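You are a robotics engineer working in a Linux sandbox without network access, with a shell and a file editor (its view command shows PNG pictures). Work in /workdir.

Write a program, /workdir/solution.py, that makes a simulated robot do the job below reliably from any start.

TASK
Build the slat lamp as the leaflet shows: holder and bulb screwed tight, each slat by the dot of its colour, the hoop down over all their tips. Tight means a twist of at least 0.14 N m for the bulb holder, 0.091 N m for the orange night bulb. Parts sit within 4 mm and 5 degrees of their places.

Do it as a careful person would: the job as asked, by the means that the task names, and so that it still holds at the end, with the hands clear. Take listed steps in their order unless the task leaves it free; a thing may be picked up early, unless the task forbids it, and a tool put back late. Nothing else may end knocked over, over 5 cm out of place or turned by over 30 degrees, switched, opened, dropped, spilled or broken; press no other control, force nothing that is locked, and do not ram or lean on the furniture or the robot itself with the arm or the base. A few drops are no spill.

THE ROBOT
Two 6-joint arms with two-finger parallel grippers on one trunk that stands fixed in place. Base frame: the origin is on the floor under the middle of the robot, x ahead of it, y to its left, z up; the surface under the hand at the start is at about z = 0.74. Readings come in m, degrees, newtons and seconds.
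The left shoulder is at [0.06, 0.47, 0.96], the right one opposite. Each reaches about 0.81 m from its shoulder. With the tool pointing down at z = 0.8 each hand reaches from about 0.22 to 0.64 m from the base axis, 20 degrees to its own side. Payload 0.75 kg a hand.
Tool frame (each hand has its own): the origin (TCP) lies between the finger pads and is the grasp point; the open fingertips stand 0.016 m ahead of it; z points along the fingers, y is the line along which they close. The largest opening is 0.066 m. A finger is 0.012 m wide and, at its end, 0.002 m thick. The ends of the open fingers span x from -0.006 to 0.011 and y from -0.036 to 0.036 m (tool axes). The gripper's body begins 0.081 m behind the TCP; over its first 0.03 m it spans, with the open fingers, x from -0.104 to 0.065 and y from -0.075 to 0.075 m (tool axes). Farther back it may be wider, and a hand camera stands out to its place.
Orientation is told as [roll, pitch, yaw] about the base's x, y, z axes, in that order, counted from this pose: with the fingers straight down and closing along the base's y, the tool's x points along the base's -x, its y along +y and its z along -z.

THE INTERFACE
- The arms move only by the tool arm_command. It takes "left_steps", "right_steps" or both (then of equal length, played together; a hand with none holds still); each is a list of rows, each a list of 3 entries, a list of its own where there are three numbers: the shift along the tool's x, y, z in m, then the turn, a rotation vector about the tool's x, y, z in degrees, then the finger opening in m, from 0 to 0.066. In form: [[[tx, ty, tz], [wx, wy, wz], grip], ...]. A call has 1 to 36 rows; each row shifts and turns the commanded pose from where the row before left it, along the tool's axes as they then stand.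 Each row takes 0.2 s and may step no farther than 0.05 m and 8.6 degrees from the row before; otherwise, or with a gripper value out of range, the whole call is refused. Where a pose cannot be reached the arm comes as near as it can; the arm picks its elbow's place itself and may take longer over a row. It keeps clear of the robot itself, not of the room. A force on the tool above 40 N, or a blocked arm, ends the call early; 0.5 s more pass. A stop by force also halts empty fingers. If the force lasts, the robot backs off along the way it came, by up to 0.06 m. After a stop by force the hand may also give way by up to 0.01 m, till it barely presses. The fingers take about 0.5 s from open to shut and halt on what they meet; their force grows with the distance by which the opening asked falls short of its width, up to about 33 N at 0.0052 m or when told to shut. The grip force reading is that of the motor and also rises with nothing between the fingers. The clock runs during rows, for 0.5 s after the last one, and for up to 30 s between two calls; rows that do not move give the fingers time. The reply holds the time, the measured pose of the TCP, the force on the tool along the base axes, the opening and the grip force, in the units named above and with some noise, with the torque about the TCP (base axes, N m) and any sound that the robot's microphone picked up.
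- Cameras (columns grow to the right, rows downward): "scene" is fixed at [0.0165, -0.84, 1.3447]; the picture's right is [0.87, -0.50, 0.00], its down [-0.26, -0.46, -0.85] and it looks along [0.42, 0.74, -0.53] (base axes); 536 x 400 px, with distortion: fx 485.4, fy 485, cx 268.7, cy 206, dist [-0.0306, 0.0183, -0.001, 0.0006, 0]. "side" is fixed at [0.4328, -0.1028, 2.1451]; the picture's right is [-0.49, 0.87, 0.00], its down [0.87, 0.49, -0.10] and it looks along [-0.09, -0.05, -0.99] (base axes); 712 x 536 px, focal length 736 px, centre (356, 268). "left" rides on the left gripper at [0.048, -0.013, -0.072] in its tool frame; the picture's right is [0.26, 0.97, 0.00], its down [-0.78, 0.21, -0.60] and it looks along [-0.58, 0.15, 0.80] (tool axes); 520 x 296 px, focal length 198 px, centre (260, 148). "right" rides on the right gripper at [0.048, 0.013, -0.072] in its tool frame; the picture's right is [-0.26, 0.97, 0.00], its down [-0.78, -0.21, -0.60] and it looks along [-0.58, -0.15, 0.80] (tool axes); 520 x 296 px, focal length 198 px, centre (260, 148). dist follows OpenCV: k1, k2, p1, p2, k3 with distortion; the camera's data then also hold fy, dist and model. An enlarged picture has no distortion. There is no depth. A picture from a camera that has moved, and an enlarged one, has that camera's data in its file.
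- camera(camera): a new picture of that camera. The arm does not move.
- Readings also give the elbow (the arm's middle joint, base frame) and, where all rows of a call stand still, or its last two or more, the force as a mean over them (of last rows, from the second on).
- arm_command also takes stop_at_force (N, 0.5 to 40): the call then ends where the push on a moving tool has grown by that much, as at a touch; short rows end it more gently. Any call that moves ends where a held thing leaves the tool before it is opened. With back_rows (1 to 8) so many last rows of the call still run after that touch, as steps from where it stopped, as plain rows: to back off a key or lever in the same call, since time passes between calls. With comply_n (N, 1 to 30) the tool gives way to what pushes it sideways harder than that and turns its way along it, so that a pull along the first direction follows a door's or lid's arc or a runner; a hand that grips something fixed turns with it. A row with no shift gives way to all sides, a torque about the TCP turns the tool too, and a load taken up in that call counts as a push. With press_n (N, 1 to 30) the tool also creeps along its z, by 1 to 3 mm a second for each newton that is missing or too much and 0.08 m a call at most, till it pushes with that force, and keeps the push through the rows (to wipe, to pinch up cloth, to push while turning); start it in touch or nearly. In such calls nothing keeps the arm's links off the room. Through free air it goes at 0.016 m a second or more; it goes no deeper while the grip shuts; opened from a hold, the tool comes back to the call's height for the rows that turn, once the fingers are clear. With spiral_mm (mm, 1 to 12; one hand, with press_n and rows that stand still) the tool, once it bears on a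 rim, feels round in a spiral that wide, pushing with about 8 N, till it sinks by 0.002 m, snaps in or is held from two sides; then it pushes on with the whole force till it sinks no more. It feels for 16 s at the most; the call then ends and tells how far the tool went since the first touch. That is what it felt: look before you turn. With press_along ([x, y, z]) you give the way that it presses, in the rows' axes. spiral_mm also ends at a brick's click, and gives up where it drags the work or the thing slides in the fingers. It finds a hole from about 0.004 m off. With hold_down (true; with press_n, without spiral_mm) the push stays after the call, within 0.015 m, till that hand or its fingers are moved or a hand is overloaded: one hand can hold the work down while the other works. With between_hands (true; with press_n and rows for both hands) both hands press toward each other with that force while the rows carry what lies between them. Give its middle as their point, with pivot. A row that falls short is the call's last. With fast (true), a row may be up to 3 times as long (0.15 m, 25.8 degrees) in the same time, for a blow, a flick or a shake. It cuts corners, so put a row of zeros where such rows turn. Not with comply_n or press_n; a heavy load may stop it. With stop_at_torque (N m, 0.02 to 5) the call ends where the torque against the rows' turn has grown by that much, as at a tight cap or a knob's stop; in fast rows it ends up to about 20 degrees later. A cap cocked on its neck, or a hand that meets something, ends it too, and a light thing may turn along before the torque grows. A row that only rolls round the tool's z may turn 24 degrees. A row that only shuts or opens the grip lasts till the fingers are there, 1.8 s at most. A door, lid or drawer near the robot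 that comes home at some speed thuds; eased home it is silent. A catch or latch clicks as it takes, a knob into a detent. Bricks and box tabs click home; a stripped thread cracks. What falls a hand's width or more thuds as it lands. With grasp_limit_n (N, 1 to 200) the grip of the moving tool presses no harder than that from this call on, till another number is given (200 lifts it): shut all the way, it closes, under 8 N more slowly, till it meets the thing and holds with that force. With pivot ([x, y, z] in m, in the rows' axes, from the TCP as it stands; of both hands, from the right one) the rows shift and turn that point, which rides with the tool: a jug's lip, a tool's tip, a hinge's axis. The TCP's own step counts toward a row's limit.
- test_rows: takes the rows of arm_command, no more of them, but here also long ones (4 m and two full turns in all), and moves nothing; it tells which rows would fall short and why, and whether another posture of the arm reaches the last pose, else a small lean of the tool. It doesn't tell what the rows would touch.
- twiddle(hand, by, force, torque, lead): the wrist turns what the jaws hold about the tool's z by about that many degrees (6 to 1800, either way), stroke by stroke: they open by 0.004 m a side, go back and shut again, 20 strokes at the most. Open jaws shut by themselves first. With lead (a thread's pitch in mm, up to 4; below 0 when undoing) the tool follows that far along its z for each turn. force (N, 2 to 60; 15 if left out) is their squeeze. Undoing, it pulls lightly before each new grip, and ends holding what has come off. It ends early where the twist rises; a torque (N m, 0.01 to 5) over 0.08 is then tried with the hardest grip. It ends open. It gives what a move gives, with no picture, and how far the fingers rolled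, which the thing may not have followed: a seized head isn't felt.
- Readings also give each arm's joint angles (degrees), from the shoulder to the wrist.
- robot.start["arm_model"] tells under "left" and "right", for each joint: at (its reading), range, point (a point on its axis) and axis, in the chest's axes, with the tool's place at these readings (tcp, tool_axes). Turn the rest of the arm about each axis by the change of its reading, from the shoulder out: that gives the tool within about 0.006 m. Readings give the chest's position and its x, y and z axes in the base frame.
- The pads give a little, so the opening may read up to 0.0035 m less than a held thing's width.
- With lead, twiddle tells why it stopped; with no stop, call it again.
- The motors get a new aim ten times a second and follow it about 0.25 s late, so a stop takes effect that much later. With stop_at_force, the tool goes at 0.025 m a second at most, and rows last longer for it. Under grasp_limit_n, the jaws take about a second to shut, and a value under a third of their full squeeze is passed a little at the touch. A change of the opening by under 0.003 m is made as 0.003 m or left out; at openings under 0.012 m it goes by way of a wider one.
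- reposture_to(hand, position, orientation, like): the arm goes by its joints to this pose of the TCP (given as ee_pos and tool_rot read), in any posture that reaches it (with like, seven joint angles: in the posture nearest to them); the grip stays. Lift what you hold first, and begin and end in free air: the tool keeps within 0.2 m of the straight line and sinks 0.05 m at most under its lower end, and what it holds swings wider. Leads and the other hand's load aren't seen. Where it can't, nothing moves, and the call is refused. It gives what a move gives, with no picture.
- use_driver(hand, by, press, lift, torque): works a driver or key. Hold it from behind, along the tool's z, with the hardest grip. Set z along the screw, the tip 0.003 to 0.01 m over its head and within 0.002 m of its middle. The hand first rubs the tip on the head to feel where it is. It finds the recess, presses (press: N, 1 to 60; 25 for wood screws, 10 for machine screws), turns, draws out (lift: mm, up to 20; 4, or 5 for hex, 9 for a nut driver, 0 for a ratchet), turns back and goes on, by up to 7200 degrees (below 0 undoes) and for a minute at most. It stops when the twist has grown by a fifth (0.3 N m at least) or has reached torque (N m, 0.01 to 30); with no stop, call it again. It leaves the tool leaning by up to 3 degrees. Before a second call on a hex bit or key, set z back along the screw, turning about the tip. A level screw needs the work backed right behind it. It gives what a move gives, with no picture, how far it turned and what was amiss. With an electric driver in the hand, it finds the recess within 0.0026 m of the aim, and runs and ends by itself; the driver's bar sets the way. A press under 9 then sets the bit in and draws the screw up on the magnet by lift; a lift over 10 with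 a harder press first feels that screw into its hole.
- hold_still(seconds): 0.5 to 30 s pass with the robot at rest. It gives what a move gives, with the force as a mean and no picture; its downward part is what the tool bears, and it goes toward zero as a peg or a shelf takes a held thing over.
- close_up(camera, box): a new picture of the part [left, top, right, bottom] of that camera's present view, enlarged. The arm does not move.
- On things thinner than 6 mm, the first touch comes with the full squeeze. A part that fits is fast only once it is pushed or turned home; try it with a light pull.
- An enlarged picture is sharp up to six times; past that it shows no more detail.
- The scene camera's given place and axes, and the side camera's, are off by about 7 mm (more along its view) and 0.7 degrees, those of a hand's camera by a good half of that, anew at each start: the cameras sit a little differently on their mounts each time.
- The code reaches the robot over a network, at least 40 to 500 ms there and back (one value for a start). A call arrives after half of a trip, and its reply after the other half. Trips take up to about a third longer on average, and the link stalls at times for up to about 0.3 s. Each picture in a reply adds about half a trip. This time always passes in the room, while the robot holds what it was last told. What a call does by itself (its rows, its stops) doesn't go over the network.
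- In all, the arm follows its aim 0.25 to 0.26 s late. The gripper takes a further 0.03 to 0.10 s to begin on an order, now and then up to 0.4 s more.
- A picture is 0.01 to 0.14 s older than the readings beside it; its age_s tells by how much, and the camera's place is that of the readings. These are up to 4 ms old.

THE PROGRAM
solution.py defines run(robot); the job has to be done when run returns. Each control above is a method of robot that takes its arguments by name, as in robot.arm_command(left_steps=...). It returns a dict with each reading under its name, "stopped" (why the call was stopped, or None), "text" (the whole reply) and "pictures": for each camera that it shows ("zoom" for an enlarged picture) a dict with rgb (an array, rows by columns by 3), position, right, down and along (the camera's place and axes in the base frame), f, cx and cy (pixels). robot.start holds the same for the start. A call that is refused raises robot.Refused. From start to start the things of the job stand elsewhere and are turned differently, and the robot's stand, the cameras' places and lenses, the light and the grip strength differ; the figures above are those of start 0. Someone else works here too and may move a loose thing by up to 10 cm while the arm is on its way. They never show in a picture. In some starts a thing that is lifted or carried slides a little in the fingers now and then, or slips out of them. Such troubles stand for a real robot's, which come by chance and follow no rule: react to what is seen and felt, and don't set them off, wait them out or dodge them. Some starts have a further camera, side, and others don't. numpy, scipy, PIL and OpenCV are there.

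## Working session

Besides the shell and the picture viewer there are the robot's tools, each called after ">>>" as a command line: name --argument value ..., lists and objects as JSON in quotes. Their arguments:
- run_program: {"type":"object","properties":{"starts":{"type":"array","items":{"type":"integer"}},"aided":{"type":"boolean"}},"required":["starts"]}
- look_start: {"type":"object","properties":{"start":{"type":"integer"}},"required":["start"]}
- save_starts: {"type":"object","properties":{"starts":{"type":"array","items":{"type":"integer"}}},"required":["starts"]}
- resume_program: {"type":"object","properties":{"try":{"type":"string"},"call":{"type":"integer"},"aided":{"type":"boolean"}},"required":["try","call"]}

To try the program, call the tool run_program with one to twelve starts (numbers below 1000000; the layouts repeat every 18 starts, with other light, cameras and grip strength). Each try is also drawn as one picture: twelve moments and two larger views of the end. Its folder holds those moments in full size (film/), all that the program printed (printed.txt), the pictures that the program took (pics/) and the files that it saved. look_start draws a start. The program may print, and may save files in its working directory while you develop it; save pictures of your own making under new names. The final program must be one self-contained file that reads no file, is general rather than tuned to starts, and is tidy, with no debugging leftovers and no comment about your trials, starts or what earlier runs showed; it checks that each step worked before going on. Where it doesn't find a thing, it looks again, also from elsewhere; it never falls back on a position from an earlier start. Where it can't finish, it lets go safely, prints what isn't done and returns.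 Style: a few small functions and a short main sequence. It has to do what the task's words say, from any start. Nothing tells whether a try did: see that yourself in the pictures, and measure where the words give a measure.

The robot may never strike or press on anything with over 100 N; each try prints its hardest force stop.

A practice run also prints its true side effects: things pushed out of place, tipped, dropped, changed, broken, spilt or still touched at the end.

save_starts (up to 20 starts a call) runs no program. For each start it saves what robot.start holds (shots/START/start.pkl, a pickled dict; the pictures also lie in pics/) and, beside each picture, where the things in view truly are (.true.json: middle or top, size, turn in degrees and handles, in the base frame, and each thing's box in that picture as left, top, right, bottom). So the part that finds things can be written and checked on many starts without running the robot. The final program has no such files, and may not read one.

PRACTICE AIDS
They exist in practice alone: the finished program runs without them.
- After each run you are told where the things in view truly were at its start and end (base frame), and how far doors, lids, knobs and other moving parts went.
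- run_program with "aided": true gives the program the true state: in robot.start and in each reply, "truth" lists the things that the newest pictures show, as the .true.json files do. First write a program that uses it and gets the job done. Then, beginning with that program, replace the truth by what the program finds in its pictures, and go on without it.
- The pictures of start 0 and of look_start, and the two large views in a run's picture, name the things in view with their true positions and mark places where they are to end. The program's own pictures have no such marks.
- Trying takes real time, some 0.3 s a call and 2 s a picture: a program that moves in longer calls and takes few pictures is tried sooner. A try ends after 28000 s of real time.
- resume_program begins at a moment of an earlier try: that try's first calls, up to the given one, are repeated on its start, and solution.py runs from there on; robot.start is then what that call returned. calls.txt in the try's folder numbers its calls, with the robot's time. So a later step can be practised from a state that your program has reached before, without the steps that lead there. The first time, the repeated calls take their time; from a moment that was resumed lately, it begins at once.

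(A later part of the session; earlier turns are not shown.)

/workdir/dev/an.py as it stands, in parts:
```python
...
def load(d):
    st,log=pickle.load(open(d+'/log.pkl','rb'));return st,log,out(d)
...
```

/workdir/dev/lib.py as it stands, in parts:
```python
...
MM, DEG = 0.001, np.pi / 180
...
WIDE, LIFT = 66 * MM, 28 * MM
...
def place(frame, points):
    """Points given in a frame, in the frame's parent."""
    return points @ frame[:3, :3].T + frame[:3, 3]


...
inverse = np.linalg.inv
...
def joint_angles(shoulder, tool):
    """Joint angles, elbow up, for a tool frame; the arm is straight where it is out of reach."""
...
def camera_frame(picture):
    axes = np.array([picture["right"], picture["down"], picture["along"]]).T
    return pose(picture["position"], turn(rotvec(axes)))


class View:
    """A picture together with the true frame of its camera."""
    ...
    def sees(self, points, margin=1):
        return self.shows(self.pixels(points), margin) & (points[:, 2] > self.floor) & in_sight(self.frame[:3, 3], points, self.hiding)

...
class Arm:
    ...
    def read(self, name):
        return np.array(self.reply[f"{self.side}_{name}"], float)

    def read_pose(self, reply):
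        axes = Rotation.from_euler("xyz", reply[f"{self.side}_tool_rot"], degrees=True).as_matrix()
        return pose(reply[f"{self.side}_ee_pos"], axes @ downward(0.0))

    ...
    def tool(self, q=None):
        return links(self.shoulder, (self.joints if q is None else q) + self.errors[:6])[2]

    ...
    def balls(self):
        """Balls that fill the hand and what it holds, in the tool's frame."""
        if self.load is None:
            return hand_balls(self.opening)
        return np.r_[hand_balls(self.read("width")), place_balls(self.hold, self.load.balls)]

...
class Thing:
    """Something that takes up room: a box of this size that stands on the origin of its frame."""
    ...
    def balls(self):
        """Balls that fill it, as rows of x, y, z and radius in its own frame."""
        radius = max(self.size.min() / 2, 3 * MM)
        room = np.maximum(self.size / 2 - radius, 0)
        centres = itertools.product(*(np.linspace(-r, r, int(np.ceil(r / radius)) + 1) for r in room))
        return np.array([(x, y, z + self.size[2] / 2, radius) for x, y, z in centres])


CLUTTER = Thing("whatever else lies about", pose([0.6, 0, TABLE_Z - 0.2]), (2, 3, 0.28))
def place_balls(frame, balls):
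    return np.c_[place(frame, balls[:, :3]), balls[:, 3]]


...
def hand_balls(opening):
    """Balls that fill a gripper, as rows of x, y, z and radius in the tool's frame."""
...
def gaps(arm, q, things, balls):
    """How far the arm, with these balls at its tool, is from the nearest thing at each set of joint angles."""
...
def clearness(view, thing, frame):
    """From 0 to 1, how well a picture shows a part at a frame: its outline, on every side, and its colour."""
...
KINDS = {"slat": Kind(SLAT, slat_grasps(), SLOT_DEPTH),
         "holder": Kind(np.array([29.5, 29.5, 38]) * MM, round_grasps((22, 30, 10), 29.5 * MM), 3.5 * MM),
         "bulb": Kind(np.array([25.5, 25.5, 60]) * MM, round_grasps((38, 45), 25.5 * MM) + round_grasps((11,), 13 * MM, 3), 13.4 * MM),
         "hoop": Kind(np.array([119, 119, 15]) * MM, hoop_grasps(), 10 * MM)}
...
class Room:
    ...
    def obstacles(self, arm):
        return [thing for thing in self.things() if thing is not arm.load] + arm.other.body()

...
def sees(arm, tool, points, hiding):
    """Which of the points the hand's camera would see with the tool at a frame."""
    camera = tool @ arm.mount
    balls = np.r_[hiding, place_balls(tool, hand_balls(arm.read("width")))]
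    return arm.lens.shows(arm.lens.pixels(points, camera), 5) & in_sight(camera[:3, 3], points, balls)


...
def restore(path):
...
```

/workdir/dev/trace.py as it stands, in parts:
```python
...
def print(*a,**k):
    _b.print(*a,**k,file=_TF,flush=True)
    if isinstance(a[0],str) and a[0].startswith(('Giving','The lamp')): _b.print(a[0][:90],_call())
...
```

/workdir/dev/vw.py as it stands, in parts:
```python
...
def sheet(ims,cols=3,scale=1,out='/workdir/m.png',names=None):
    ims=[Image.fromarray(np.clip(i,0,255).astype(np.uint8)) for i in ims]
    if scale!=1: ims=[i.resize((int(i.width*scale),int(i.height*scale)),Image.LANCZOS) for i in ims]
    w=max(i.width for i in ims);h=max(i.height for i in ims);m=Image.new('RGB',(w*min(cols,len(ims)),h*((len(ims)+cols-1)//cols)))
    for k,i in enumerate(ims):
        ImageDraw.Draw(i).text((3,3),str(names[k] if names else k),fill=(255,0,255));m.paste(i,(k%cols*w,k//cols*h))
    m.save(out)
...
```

```bash
cd /workdir; for s in 288 289 290 291 292 293 294 295 296 297 298 299; do echo "$s: $(grep -o 'Mishap: [^.]*\.' runs/043_start$s/trace.txt | sort | uniq -c | tr -s ' ' | tr '\n' ';') $(grep maxrss runs/043_start$s/trace.txt)"; done; echo; cut -c1-400 runs/043_start296/trace.txt | tail -n +22 | uniq -c | head -70
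```

```text
288:  1 Mishap: the bulb is not where it was.; 1 Mishap: the fingers met something over the hoop.; maxrss 223 cpu 124
289:  maxrss 270 cpu 78
290:  maxrss 217 cpu 111
291:  maxrss 361 cpu 72
292:  1 Mishap: the holder is not where it was.; 4 Mishap: the slat did not go all the way down.; maxrss 292 cpu 480
293:  maxrss 329 cpu 72
294:  1 Mishap: the slat did not go all the way down.; maxrss 362 cpu 108
295:  maxrss 214 cpu 83
296:  1 Mishap: the slat did not go all the way down.; 48 Mishap: there is no free way for the right arm.; 
297:  maxrss 221 cpu 210
298:  1 Mishap: the hoop is not where it was.; 3 Mishap: the slat did not go all the way down.; maxrss 224 cpu 266
299:  maxrss 226 cpu 62

      1     desc True [0.0 0.6 21.1][-0.4 -0.8 12.1][-1.3 0.2 2.5][-0.6 -0.3 0.9] w2.3 dots3/0.0 lamp [1.1 -0.5 0.2 -0.1 -0.1 -0.2]
      1     watch dots8/0.1 route 3s dots6/0.2 #25 c0.87 [-2.2 0.2 0.7 0.1 1.1 0.8]
      1     low 0.6 [-2.1 -0.7 28.2][1.1 0.4 22.8][-0.1 -0.5 20.0][-0.2 0.4 15.4][-0.2 0.3 10.5][0.3 0.1 5.4][0.2 0.2 0.6] rot [-0.4 -0.2 -0.2] [0.1 0.4 -0.7] #26 c0.85 [0.2 0.1 0.1 1.4 0.1 0.5]
      1 @412 take slat blue [53 156 33] l cost 12 lean 15 w3 ->[42 24 -16] #27 c0.88 [-0.4 -0.7 0.0 -3.1 -0.4 -0.7]
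      1     desc True [0.2 0.9 21.5][-1.0 -0.6 10.6][-0.5 0.1 5.0][0.6 0.7 0.4] w2.3 dots3/0.2 lamp [-0.3 -0.2 0.5 -0.0 0.0 -0.1]
      1     own #28 c0.85 [0.4 0.5 0.6 0.3 0.0 -0.6]
      1     low 0.4 [0.6 0.8 27.7][-1.5 0.1 21.4][-1.2 1.2 18.0][0.9 -0.9 18.4][0.1 0.0 18.7][0.1 0.1 14.6][-0.2 0.2 9.9][0.4 -0.4 5.6][-0.0 -0.2 1.5][0.9 -1.4 0.4] rot [0.1 -0.6 0.2] [0.1 -0.4 0.2] #29 c0.89 [0.3 -0.2 -0.0 -0.1 0.1 -0.3]
      1 @440 take slat yellow [-131 152 32] r cost 10 lean 15 w3 ->[42 -24 -16] #30 c0.90 [0.3 1.6 0.0 2.0 -0.1 0.3]
      1     desc True [0.6 1.2 21.2][-0.4 -0.7 13.0][-1.8 -1.0 0.9][0.2 0.1 1.8][0.3 0.5 1.3] w2.3 dots1/0.0 lamp [-0.1 -0.7 -0.4 -0.0 -0.0 -0.0]
      1     own #31 c0.88 [-1.4 0.4 0.5 0.0 1.4 0.1]
      1     low 0.4 [-2.3 -3.4 23.2][-0.0 -0.8 22.7][-0.0 0.1 21.0][0.5 0.9 20.2][0.6 1.0 14.7][0.5 0.3 10.8][-0.2 0.1 5.3][0.1 0.2 0.4] rot [0.1 0.0 -0.0] [0.4 0.8 -0.2] #32 c0.90 [0.3 0.2 -0.0 -0.4 0.0 0.3]
      1 @470 take slat red [-38 154 33] l cost 10 lean 10 w3 ->[24 42 -16] #33 c0.88 [-0.4 -0.9 0.0 -3.0 -0.5 -0.5]
      1     desc True [0.5 0.4 22.5][-0.4 -1.0 11.2][-0.3 1.3 5.8][0.3 0.1 0.1] w2.3 dots2/0.0 lamp [-0.0 0.8 0.1 0.0 -0.0 -0.0]
      1     own #34 c0.89 [0.7 0.6 0.5 0.3 0.1 -0.4]
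      1     low 0.7 [-1.3 0.5 27.7][0.1 -0.7 24.3][0.2 -0.7 22.8][-0.2 0.5 18.3][0.7 -0.5 15.9][0.5 0.1 10.8][-0.2 0.4 6.4][-0.2 0.2 0.7] rot [0.2 0.1 0.0] [0.1 0.1 0.0] #35 c0.90 [0.3 -0.4 0.4 -2.0 -0.0 -0.8]
      1 @496 take slat yellow [8 155 33] l cost 11 lean 5 w3 ->[-0 48 -16] #36 c0.90 [0.4 -0.8 -0.0 -3.1 -0.0 -0.2]
      1     desc True [-1.1 -1.7 20.7][0.4 0.6 12.5][0.6 0.2 4.6][0.1 0.1 0.4] w2.3 dots4/0.2 lamp [0.6 0.0 -0.3 0.0 -0.1 0.0]
      1     own #37 c0.88 [0.4 0.6 0.4 0.2 -0.3 -0.3]
      1     low 15.3 [-1.1 -0.1 27.3][0.6 0.3 23.8][-0.1 -0.0 21.9][0.4 -0.8 22.1][-0.8 1.0 16.9][-0.4 0.4 17.1][0.8 -1.4 15.8][1.0 -1.7 15.7][1.3 -1.7 15.3] rot [-0.1 0.3 -0.2] [1.1 1.1 -0.6]Mishap: the slat did not go all the way down.
      1  dots4/0.1 lamp [-0.3 0.6 -0.3 0.0 0.1 0.1]
      1     watch dots4/0.1 dots2/0.0  !find_route@530: there is no free way for the right arm
      1 Mishap: there is no free way for the right arm.
      1   !find_route@532: there is no free way for the right arm
      1 Mishap: there is no free way for the right arm.
      1   !find_route@534: there is no free way for the right arm
      1 Mishap: there is no free way for the right arm.
      1   !find_route@536: there is no free way for the right arm
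      1 Mishap: there is no free way for the right arm.
      1   !find_route@538: there is no free way for the right arm
      1 Mishap: there is no free way for the right arm.
      1   !find_route@540: there is no free way for the right arm
      1 Mishap: there is no free way for the right arm.
      1   !find_route@542: there is no free way for the right arm
      1 Mishap: there is no free way for the right arm.
      1   !find_route@544: there is no free way for the right arm
      1 Mishap: there is no free way for the right arm.
      1 
      1 @546 set_down  !find_route@546: there is no free way for the right arm
      1 Mishap: there is no free way for the right arm.
      1 
      1 @548 set_down  !find_route@548: there is no free way for the right arm
      1 Mishap: there is no free way for the right arm.
      1 
      1 @550 set_down  !find_route@550: there is no free way for the right arm
      1 Mishap: there is no free way for the right arm.
      1 
      1 @552 set_down  !find_route@552: there is no free way for the right arm
      1 Mishap: there is no free way for the right arm.
      1 
      1 @554 set_down  !find_route@554: there is no free way for the right arm
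      1 Mishap: there is no free way for the right arm.
      1 
      1 @556 set_down  !find_route@556: there is no free way for the right arm
      1 Mishap: there is no free way for the right arm.
      1 
      1 @558 set_down  !find_route@558: there is no free way for the right arm
      1 Mishap: there is no free way for the right arm.
      1 
      1 @560 set_down  !find_route@560: there is no free way for the right arm
      1 Mishap: there is no free way for the right arm.
      1 
      1 @562 set_down  !find_route@562: there is no free way for the right arm
      1 Mishap: there is no free way for the right arm.
      1 
      1 @564 set_down  !find_route@564: there is no free way for the right arm
      1 Mishap: there is no free way for the right arm.
      1 
      1 @566 set_down  !find_route@566: there is no free way for the right arm
      1 Mishap: there is no free way for the right arm.
      1 
```

```bash
cd /workdir/dev && cat > tr.py <<'E'
from an import *
import time
d='/workdir/runs/043_start296';st,log,O=load(d)
room=restore(d+'/ck_put_in_slat2.pkl');R,L=room.arms
def at(call):
    r=next(log[i][2] for i in range(call-1,0,-1) if isinstance(log[i][2],dict) and 'left_ee_pos' in log[i][2])
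    for a in room.arms: a.reply=r;a.joints=a.goal=joint_angles(a.read_shoulder,a.read_pose(r));a.opening=a.read('width')
if __name__=='__main__':
  for c in list(range(519,536))+[545,560,573]:
    at(c);T=room.obstacles(R)
    g={}
    for t in T: g[t.name]=min(g.get(t.name,9),gaps(R,R.goal[None],[t],R.balls())[0])
    print(c,log[c-1][0][:6],R.tool()[:3,3],R.tool()[:3,2],R.joints/DEG,L.tool()[:3,3],{k:round(v/MM) for k,v in g.items() if v<0.03},round(gaps(R,R.goal[None],[CLUTTER],R.balls())[0]/MM))
E
python3 tr.py
```

```text
519 arm_co [ 0.29 -0.47  1.06] [ 0.02  0.02 -1.  ] [  -1.44 -103.36  103.16   -2.76   86.24    0.94] [0.39 0.02 0.92] {} 50
520 arm_co [ 0.29 -0.47  1.06] [ 0.02  0.02 -1.  ] [  -1.44 -103.36  103.16   -2.76   86.24    0.94] [0.39 0.04 0.92] {} 50
521 close_ [ 0.29 -0.47  1.06] [ 0.02  0.02 -1.  ] [  -1.44 -103.36  103.16   -2.76   86.24    0.94] [0.39 0.04 0.92] {} 50
522 arm_co [ 0.34 -0.08  0.92] [ 0.73  0.44 -0.52] [  66.32  -67.23  113.52 -110.17   28.79   60.29] [0.39 0.04 0.92] {} 50
523 arm_co [ 0.3  -0.06  0.91] [ 0.65  0.52 -0.55] [  69.63  -65.51  113.88 -115.48   25.58   62.98] [0.39 0.04 0.92] {} 50
524 close_ [ 0.3  -0.06  0.91] [ 0.65  0.52 -0.55] [  69.63  -65.51  113.88 -115.48   25.58   62.98] [0.39 0.04 0.92] {} 50
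525 close_ [ 0.3  -0.06  0.91] [ 0.65  0.52 -0.55] [  69.63  -65.51  113.88 -115.48   25.58   62.98] [0.39 0.04 0.92] {} 50
526 arm_co [0.27 0.03 0.88] [ 0.65  0.52 -0.55] [ 79.11 -51.89  96.38 -98.91  31.03  51.83] [0.39 0.04 0.92] {"robot's plate": 20} 40
527 arm_co [0.29 0.04 0.9 ] [ 0.76 -0.32 -0.56] [ 82.4  -21.42  33.74 -57.57  93.42  38.98] [0.39 0.04 0.93] {} 50
528 arm_co [0.31 0.04 0.88] [ 0.76 -0.32 -0.56] [ 80.46 -16.71  28.23 -57.76  92.35  37.59] [0.39 0.04 0.93] {"robot's plate": 19, 'hand': 24} 38
529 close_ [0.31 0.04 0.88] [ 0.76 -0.32 -0.56] [ 80.46 -16.71  28.23 -57.76  92.35  37.59] [0.39 0.04 0.93] {"robot's plate": 19, 'hand': 24} 38
530 close_ [0.31 0.04 0.88] [ 0.76 -0.32 -0.56] [ 80.46 -16.71  28.23 -57.76  92.35  37.59] [0.39 0.04 0.93] {"robot's plate": 19, 'hand': 24} 38
531 arm_co [0.3  0.05 0.89] [ 0.76 -0.32 -0.56] [ 81.84 -15.61  23.7  -57.69  95.25  35.37] [0.39 0.04 0.93] {"robot's plate": 30} 50
532 arm_co [0.3  0.05 0.89] [ 0.76 -0.32 -0.56] [ 81.86 -15.6   23.68 -57.72  95.22  35.45] [0.39 0.04 0.95] {"robot's plate": 30} 50
533 arm_co [0.28 0.06 0.9 ] [ 0.76 -0.32 -0.56] [ 83.54 -13.63  17.82 -57.76  99.14  33.3 ] [0.39 0.04 0.95] {} 50
534 arm_co [0.28 0.06 0.9 ] [ 0.76 -0.32 -0.56] [ 83.55 -13.52  17.58 -57.77  99.22  33.19] [0.39 0.04 0.97] {} 50
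535 arm_co [0.27 0.06 0.91] [ 0.76 -0.32 -0.57] [ 84.09 -12.7   14.99 -57.96 100.61  31.96] [0.39 0.04 0.96] {} 50
545 arm_co [0.27 0.06 0.9 ] [ 0.76 -0.33 -0.56] [ 84.53 -11.49  13.72 -58.13 101.29  31.58] [0.39 0.04 0.99] {} 50
560 arm_co [0.27 0.06 0.9 ] [ 0.76 -0.33 -0.56] [ 84.51 -11.58  13.96 -58.08 101.24  31.62] [0.39 0.04 0.99] {} 50
573 arm_co [0.27 0.06 0.9 ] [ 0.76 -0.33 -0.56] [ 84.51 -11.58  13.96 -58.08 101.24  31.62] [0.39 0.04 0.99] {} 50
```

```bash
cd /workdir && ls runs/043_start296/ runs/043_start296/film | head -40; for s in 292 294 298; do grep -B3 -A0 "did not go all" runs/043_start$s/trace.txt | cut -c1-330 | grep -v desc; done
```

```text
runs/043_start296/:
calls.txt
ck_find_base.pkl
ck_find_parts.pkl
ck_put_in_slat0.pkl
ck_put_in_slat1.pkl
ck_put_in_slat11.pkl
ck_put_in_slat2.pkl
ck_screw_inbulb.pkl
ck_screw_inholder.pkl
film
film.png
log.pkl
out.pkl
pics
printed.txt
solution.py
trace.txt

runs/043_start296/film:
00_0s.png
01_66s.png
02_128s.png
03_191s.png
04_316s.png
05_529s.png
06_807s.png
07_1078s.png
08_1369s.png
09_1656s.png
10_2104s.png
11_2489s.png
@538 take slat yellow [-130 155 32] r cost 9 lean 10 w3 ->[0 48 -16] #48 c0.91 [-0.6 -0.9 -0.0 -1.5 -0.1 0.3]
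    own #49 c0.86 [-0.1 -0.1 0.4 0.1 -0.4 0.4]
    low 8.9 [1.8 0.3 28.9][-1.3 0.7 22.8][-0.5 -0.1 19.4][1.0 0.4 16.6][0.5 0.8 14.3][-0.3 0.6 12.1][0.3 0.7 8.9] rot [0.1 -0.3 0.0] [0.8 -0.7 0.1]Mishap: the slat did not go all the way down.
--
    watch dots7/0.1  !find_route@566: there is no free way for the left arm
  !find_route@566: there is no free way for the left arm
 route 10s dots2/0.0 #50 c0.85 [0.0 -0.1 -0.5 -0.2 0.6 2.3]
    low 14.0 [0.2 -0.7 29.0][-0.5 -1.0 23.3][1.0 0.9 21.9][-0.7 -0.9 17.4][-0.3 0.0 17.7][-0.0 0.3 14.2][0.5 0.9 14.1][1.1 1.6 14.0] rot [0.1 -0.4 -0.3] [0.6 -0.9 0.0]Mishap: the slat did not go all the way down.
--
    watch dots7/0.1  !find_route@587: there is no free way for the left arm
  !find_route@587: there is no free way for the left arm
 dots3/0.1 #51 c0.89 [-1.0 -0.6 -0.3 0.2 0.6 -2.0]
    low 15.5 [-4.3 -3.6 23.0][0.1 0.9 25.3][0.4 0.5 24.3][0.7 1.1 23.7][-0.3 -0.2 21.2][-0.5 -0.7 18.6][-0.1 1.0 15.5][1.6 1.5 15.5][2.1 1.1 15.5] rot [0.0 0.0 0.2] [0.6 -0.6 0.3]Mishap: the slat did not go all the way down.
 dots3/0.0 lamp [-0.6 -0.5 0.1 -0.0 0.0 0.8]
    own #52 c0.88 [-1.7 0.7 0.3 0.3 0.8 0.2]
    low 15.4 [-3.1 -4.6 25.2][-0.1 0.7 24.2][0.3 1.0 22.1][-0.6 -0.7 18.1][0.3 0.7 15.5][1.4 1.9 15.4][1.6 1.5 15.4] rot [0.0 0.0 0.1] [0.6 -0.6 0.2]Mishap: the slat did not go all the way down.
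@642 take slat green [-83 154 33] r cost 8 lean 5 w3 ->[-24 -42 -16] #92 c0.86 [-0.4 -1.2 0.0 -1.9 0.1 -0.1]
    own #93 c0.85 [-1.7 0.6 -0.2 0.3 0.6 -0.3]
    low 26.6 [-0.5 -0.9 28.7][0.1 -0.3 23.7][-0.5 -0.2 21.2][0.2 0.7 18.5][0.6 1.4 15.9][3.8 3.2 16.1][-2.3 -3.7 19.3][-0.5 -1.0 21.3][0.0 0.3 22.3][0.2 0.5 23.4][-1.0 -0.2 23.4][-0.3 0.1 23.8][0.0 0.2 24.0][-0.1 -0.1 24.3][0.5 0.3 24.5][0.5 0.1 24.7][-0.1 -0.3 25.0][-0.3 -0.7 25.3][0.5 0.1 26.2][-0.7 -0.1 26.6] rot [-0.1 0.2 -0
@403 take slat blue [55 155 32] l cost 12 lean 15 w3 ->[42 24 -16] #40 c0.88 [0.3 -2.2 0.0 -1.9 -0.1 -0.7]
    own #41 c0.85 [1.3 0.7 0.5 0.4 -0.3 -0.6]
    low 14.1 [2.1 -2.3 30.5][-0.6 -0.2 23.8][-0.9 0.6 20.2][0.6 -1.1 17.8][-0.5 1.3 18.2][0.4 0.2 18.7][1.1 -1.2 17.0][-0.3 0.4 17.5][-0.6 0.0 15.1][0.6 -1.3 15.0][0.7 -1.2 14.1] rot [-0.1 -0.0 0.2] [-0.2 1.3 0.3]Mishap: the slat did not go all the way down.
--
@481 take slat red [-36 155 32] l cost 10 lean 10 w3 ->[24 42 -16] #47 c0.87 [-0.4 -1.8 0.0 -2.0 -0.4 -0.6]
    own #48 c0.89 [1.0 -0.6 0.5 -0.2 -0.2 -0.4]
    low 14.8 [0.9 -0.1 28.8][-0.2 -1.8 25.8][0.0 -0.4 23.2][-0.2 -0.0 21.1][0.0 0.9 18.4][0.7 -0.7 15.4][0.3 -0.7 15.1][0.6 -1.4 14.8] rot [0.3 0.8 -0.2] [0.7 1.7 -0.3]Mishap: the slat did not go all the way down.
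 dots1/0.0 lamp [0.3 0.3 0.0 0.0 -0.0 -0.0]
    watch dots5/0.2 route 3s dots3/0.0 #49 c0.89 [0.6 -0.7 -0.0 -0.3 -0.2 1.2]
    low 14.1 [1.2 -1.1 32.2][1.0 -0.7 27.0][0.1 -0.0 24.6][-0.5 0.2 21.5][0.4 -1.0 21.4][-0.6 0.5 16.8][0.2 -0.3 14.3][0.7 -0.7 14.1][1.4 -1.7 14.1] rot [0.2 0.2 -0.0] [0.6 1.2 -0.4]Mishap: the slat did not go all the way down.
```

```bash
cd /workdir && for r in 037 039 041 042 043; do echo "$r: lows $(cat runs/${r}_*/trace.txt | grep -c '^    low') fails $(cat runs/${r}_*/trace.txt | grep -o 'slat did not go all' | wc -l)"; done; cat > dev/ls.py <<'E'
import sys,re,glob,numpy as np
for run in sys.argv[1:]:
    first=[];
    for d in sorted(glob.glob(f'/workdir/runs/{run}_*')):
        t=open(d+'/trace.txt').read()
        for blk in re.split(r'\n(?=@\d+ take )',t):
            m=re.match(r'@(\d+) take slat \w+ \[.*?\] (\w) cost \d+ lean (-?\d+) w3 ->\[(.*?)\]',blk)
            if not m or 'low' not in blk: continue
            lows=re.findall(r'\n    (own|watch)(.*?)\n    low (-?[\d.]+)',blk,re.S)
            if lows: first.append((d[-3:],m[2],int(m[3]),m[4].replace('-0 ','0 '),lows[0][0],float(lows[0][2]),len(lows)))
    bad=[f for f in first if f[5]>8.8]
    print(run,len(first),'first-try fails',len(bad),bad)
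    print(' depth',np.histogram([f[5] for f in first],[-9,-1,1,2,4,6,8.8,40])[0])
E
python3 dev/ls.py 037 039 042 043
```

```text
037: lows 0 fails 0
039: lows 233 fails 53
041: lows 12 fails 0
042: lows 100 fails 7
043: lows 187 fails 9cat: 'runs/037_*/trace.txt': No such file or directory
cat: 'runs/037_*/trace.txt': No such file or directory
Traceback (most recent call last):
  File "/workdir/dev/ls.py", line 5, in <module>
    t=open(d+'/trace.txt').read()
      ~~~~^^^^^^^^^^^^^^^^
FileNotFoundError: [Errno 2] No such file or directory: '/workdir/runs/037_start200/trace.txt'
```

```bash
cd /workdir && python3 dev/ls.py 039 042 043
```

```text
039 138 first-try fails 25 [('230', 'r', 5, '-24 -42 -16', 'own', 15.0, 2), ('231', 'r', 25, '48 0 -16', 'watch', 11.6, 2), ('231', 'r', 5, '-42 24 -16', 'own', 16.8, 2), ('232', 'r', 10, '-42 24 -16', 'own', 16.0, 2), ('233', 'r', 30, '48 0 -16', 'watch', 17.8, 7), ('233', 'r', 10, '-24 42 -16', 'own', 16.1, 2), ('233', 'r', 20, '-42 24 -16', 'watch', 17.2, 4), ('234', 'r', 5, '-24 -42 -16', 'own', 16.3, 2), ('234', 'r', 15, '-42 24 -16', 'watch', 17.4, 2), ('235', 'r', 30, '48 0 -16', 'watch', 17.7, 2), ('235', 'r', 5, '24 -42 -16', 'own', 16.6, 2), ('236', 'r', 5, '24 -42 -16', 'own', 16.0, 2), ('236', 'r', 15, '-42 24 -16', 'own', 16.6, 2), ('237', 'r', 5, '-24 -42 -16', 'own', 16.5, 2), ('237', 'r', 5, '24 -42 -16', 'own', 16.5, 2), ('237', 'r', 10, '-42 24 -16', 'own', 17.1, 2), ('237', 'r', 5, '-48 0 -16', 'own', 15.9, 4), ('238', 'r', 15, '48 0 -16', 'own', 15.1, 2), ('238', 'r', 10, '0 48 -16', 'own', 15.9, 2), ('239', 'r', 35, '-42 24 -16', 'watch', 16.7, 4), ('239', 'r', 5, '-48 0 -16', 'own', 16.2, 2), ('240', 'r', 5, '-24 -42 -16', 'own', 16.7, 2), ('240', 'r', 5, '0 -48 -16', 'own', 17.5, 4), ('240', 'r', 5, '24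 -42 -16', 'own', 15.9, 2), ('240', 'r', 5, '-42 -24 -16', 'own', 16.2, 16)]
 depth [ 0 89 13 10  1  0 25]
042 64 first-try fails 6 [('274', 'r', 15, '48 0 -16', 'own', 14.9, 2), ('274', 'r', 30, '24 42 -16', 'watch', 11.3, 2), ('275', 'r', 40, '42 24 -16', 'watch', 13.3, 2), ('277', 'l', 45, '0 -48 -16', 'watch', 28.8, 1), ('278', 'r', 20, '48 0 -16', 'watch', 28.2, 2), ('280', 'r', 20, '48 0 -16', 'watch', 28.4, 2)]
 depth [ 0 41  9  7  1  0  6]
043 136 first-try fails 5 [('292', 'r', 10, '0 48 -16', 'own', 8.9, 5), ('294', 'r', 5, '-24 -42 -16', 'own', 26.6, 2), ('296', 'l', 5, '0 48 -16', 'own', 15.3, 1), ('298', 'l', 15, '42 24 -16', 'own', 14.1, 2), ('298', 'l', 10, '24 42 -16', 'own', 14.8, 3)]
 depth [  0 118   8   5   0   0   5]
```

```bash
cd /workdir && tail -n 9 runs/043_start288/trace.txt | cut -c1-420; echo; tail -n 9 runs/043_start298/trace.txt | cut -c1-420; echo; head -n 16 runs/043_start294/trace.txt | cut -c1-300
```

```text
@712 take hoop brown [-48 297 -24] l cost 27 lean 60 w22 ->[0 0 99] #68 c0.73 [1.0 -0.5 0.3 -0.2 -0.4 -0.2]
    desc False [-0.3 -0.2 20.9][-0.5 -0.5 12.1][1.1 -0.5 6.4][1.3 -1.5 5.3][1.3 -2.6 4.8][1.5 -2.9 4.9]Mishap: the fingers met something over the hoop.
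 exam@724 #69 c0.80 [-3.2 0.7 -0.0 0.5 0.0 -1.1] again [-48.5 299.5 -23.4] [0.00 0.01 1.00]
@728 take hoop brown [-49 300 -23] l cost 22 lean 50 w22 ->[0 0 99] #70 c0.78 [-0.4 -0.3 0.0 -0.2 -0.2 -0.2]
    desc True [-0.2 -0.9 22.4][1.7 -0.2 11.8][-0.5 0.1 6.4][0.1 -0.4 1.7][0.6 -0.8 1.5] w22.4 lamp [0.0 0.0 0.0 -0.0 0.0 0.0]
    watch dots1/0.0 #71 c0.83 [-3.1 1.7 0.1 -1.0 0.0 -0.3]
    low -0.7 [-0.3 -1.2 24.5][-0.4 0.6 14.2][-1.1 0.6 9.1][-1.2 0.2 3.3][-0.4 -0.2 -0.7] rot [0.0 0.6 0.0] [-0.1 0.6 0.0] exam@756 #72 c0.81 [0.1 -0.5 -1.0 -0.1 -0.2 0.3] again [-0.4 -0.3 105.5] [0.00 -0.00 1.00]
maxrss 223 cpu 124
The lamp is built.

 exam@772 #77 c0.15 [0.0 0.0 0.0 0.0 -0.0 -0.0]
@780 locate hoop exam@782 #79 c0.82 [0.2 -0.2 -0.5 -0.3 -0.1 1.1] -> [5 266 -23] [-0.00 0.00 1.00] again [5.5 266.4 -22.6] [0.00 -0.00 1.00]
@786 take hoop brown [5 266 -23] l cost 15 lean -0 w22 ->[0 -0 99] #80 c0.80 [0.2 -0.4 -0.3 0.1 0.0 2.3]
    desc True [-3.7 2.0 18.3][0.6 -1.4 12.7][-0.2 0.5 5.1][-0.3 0.7 -0.1] w21.4 dots1/0.0 lamp [0.1 -0.1 0.2 0.0 0.0 -0.0]
    watch dots2/0.0  !find_route@803: there is no free way for the right arm
 dots4/0.1 route 4s #81 c0.79 [0.6 0.5 0.9 0.0 0.1 -0.2]
    low -0.4 [-0.7 -1.0 23.9][0.2 -0.8 16.9][0.1 -0.7 16.3][-0.3 -0.1 12.1][-0.2 0.8 6.1][0.4 0.4 2.1][1.0 -0.4 -0.4] rot [-0.0 -0.1 0.2] [-0.1 -0.1 0.3] exam@824 #82 c0.83 [-0.6 -1.5 -1.1 0.2 0.1 0.3] again [0.3 -1.6 105.4] [-0.00 0.00 1.00]
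maxrss 224 cpu 266
The lamp is built.


@88 locate holder exam@92 #15 c0.35 [-0.0 -0.0 0.0 0.0 -0.0 0.0] ev[-0.07 -0.00] ev[-0.08 -0.00] ev[-0.15 -0.00] ev[-0.15 -0.00] exam@96 #16 c0.24 [0.0 0.0 0.0 -0.0 0.0 0.0] ev[-0.01 0.00] ev[-0.15 -0.00] ev[-0.15 -0.00] ev[-0.16 -0.00] exam@102 #18 c0.39 [-0.0 0.0 0.0 0.0 0.0 0.0] ev[-0.10 -0.00] e
@218 locate bulb exam@222 #67 c0.62 [-0.1 -3.9 -4.2 -0.1 -0.5 -0.4] -> [55 -414 -29] [-0.95 0.32 -0.01]
@226 locate hoop exam@229 #69 c0.82 [1.9 0.6 -0.2 -0.1 -0.5 0.1] -> [-34 290 -23] [-0.00 0.00 1.00]
 [409.0 -231.5 781.0] gbrygbrygbry byrgbrgyybrgcob 235

@235 take holder cream [-29 -468 -26] r cost 10 lean -55 w30 ->[0 0 6] #70 c0.70 [-0.6 0.6 -0.4 0.3 0.3 -0.0]
    desc True [0.4 -0.9 22.4][-0.1 1.3 12.2][0.1 0.4 4.2][-0.0 0.3 0.1] w28.9 dots2/0.0 lamp [0.1 0.1 -0.0 -0.0 -0.0 0.0]
    own #71 c0.66 [0.9 0.0 1.4 -0.4 0.3 -0.0]
    low -0.8 [-0.4 0.1 15.2][0.1 -0.4 11.0][0.3 0.2 8.6][-0.2 0.5 6.0][-0.0 -0.2 1.5][0.6 -0.2 -0.8] rot [-0.1 -0.1 0.2] [-0.2 -0.2 0.1] dots7/0.1 lamp [-0.6 -0.1 -0.2 -0.0 -0.1 0.1]
    desc True [-0.3 0.0 28.2][0.1 0.6 14.3][0.1 -0.4 6.9][-0.5 -0.7 -1.2]
 screw 1104 deg, med 0.07 [0.07 0.08 0.05 0.09 0.14 0.23 0.25 0.47]
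@378 take bulb orange [55 -414 -28] r cost 14 lean -45 w26 ->[0 0 25] #72 c0.56 [-1.5 0.6 -2.7 0.8 -0.1 -0.0]
    desc True [-0.7 -0.2 20.6][0.1 -0.5 12.0][0.2 0.0 5.4][-0.0 0.3 0.2] w23.4 dots3/0.0 lamp [-0.4 -0.9 -0.0 0.0 0.1 0.0]
    watch dots6/0.1 dots8/0.1 #73 c0.75 [-0.3 0.7 0.3 1.4 1.9 0.1]
    low 0.0 [0.0 -0.1 27.9][0.3 0.2 20.0][0.6 0.3 18.0][1.1 0.5 16.1][-0.4 -0.1 13.2][-0.6 0.1 9.4][0.4 0.4 5.1][0.3 0.2 0.0] rot [-0.2 -0.1 -0.2] [0.2 -0.9 -0.4] dots6/0.0 lamp [0.2 -0.3 -0.0 -0.0 -0.0 -0.1]
```

```bash
cd /workdir/dev && rm -f ../m.png; python3 -c "
from an import *
d='/workdir/runs/043_start294';st,log,O=load(d)
H=O[70][4];hm=place(H,Z*.019);L=[];seen=set()
for i,o in enumerate(O[:68]):
  if o[1]=='holder':
    m=place(o[4],Z*0.019);print(f'#{i}',len(o[2]),round(o[5],2),o[8],np.round((m-hm)[:2]/MM),end=' | ')
room=restore(d+'/ck_find_base.pkl');arm=room.arms[0];ims=[];N=[]
th=Thing('holder',H,KINDS['holder'].size,'cream')
for i,(n,k,r) in enumerate(log):
  if isinstance(r,dict) and r.get('pictures') and 88<i<218 and k.get('camera')=='right':
    p=dict(list(r['pictures'].values())[0]);p['rgb']=cv2.imdecode(p['rgb'],1)
    q=joint_angles(arm.read_shoulder,camera_frame(p)@inverse(arm.read_mount));v=View(p,arm.tool(q)@arm.mount,q)
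    v.hiding=place_balls(arm.tool(q),hand_balls(WIDE))
    if v.sees(th.corners).mean()>0.3: ims.append(v.rgb);N.append(f'{i+1} c{clearness(v,th,H):.2f}')
sheet(ims[:12],4,0.75,names=N)
"
```

```text
#12 1 0.49 92 [97. 67.] | #13 1 0.62 92 [3. 3.] | #14 1 0.49 92 [65. 70.] | #15 2 0.35 96 [3. 3.] | #16 2 0.24 100 [65. 70.] | #17 1 0.5 102 [-149.  104.] | #18 2 0.39 106 [-149.  104.] | #19 1 0.44 110 [100.  68.] | #20 1 0.46 110 [-152.  129.] | #21 1 0.42 110 [57. 75.] | #22 1 0.44 110 [-153.  130.] | #23 1 0.42 110 [-71. 115.] | #24 2 0.37 115 [-152.  129.] | #25 2 0.35 120 [100.  68.] | #26 1 0.45 122 [96. 67.] | #27 1 0.43 122 [102.  72.] | #28 2 0.4 127 [96. 67.] | #29 2 0.37 131 [102.  72.] | #30 1 0.43 135 [84. 87.] | #31 2 0.35 140 [84. 87.] | #32 1 0.46 142 [-118.  113.] | #33 1 0.44 142 [-120.  162.] | #34 2 0.38 149 [-118.  113.] | #35 2 0.39 155 [-120.  162.] | #36 1 0.43 157 [-103.  278.] | #37 1 0.44 157 [-103.  277.] | #38 1 0.43 157 [-77. 348.] | #39 1 0.44 157 [-24. 343.] | #40 2 0.36 163 [-103.  277.] | #41 2 0.39 169 [-24. 343.] | #42 1 0.48 172 [-150.  144.] | #43 1 0.49 172 [-153.  137.] | #44 1 0.46 172 [-151.  239.] | #45 2 0.36 178 [-153.  137.] | #46 2 0.43 184 [-147.  146.] | #47 1 0.61 186 [99. 64.] | #48 1 0.58 186 [95. 63.] | #49 2 0.43 190 [93. 59.] | #50 2 0.43 195 [95. 61.] | #51 1 0.83 198 [ 25. 345.] | #52 1 0.82 198 [ 78. 348.] | #53 1 0.74 198 [-26. 342.] | #54 1 0.83 198 [ 78. 349.] | #55 1 0.53 198 [-139.  352.] | #56 1 0.51 198 [-140.  360.] | #57 1 0.76 198 [-27. 345.] | #58 1 0.84 198 [ 25. 344.] | #59 2 0.37 205 [ 25. 344.] | #60 2 0.38 210 [ 25. 345.] | #61 1 0.57 213 [ 0. -1.] | #62 1 0.56 213 [ 0. -1.] | #63 1 0.48 213 [-105.   95.] | #64 1 0.47 213 [-111.  102.] | #65 2 0.62 218 [-0. -1.] | 
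```

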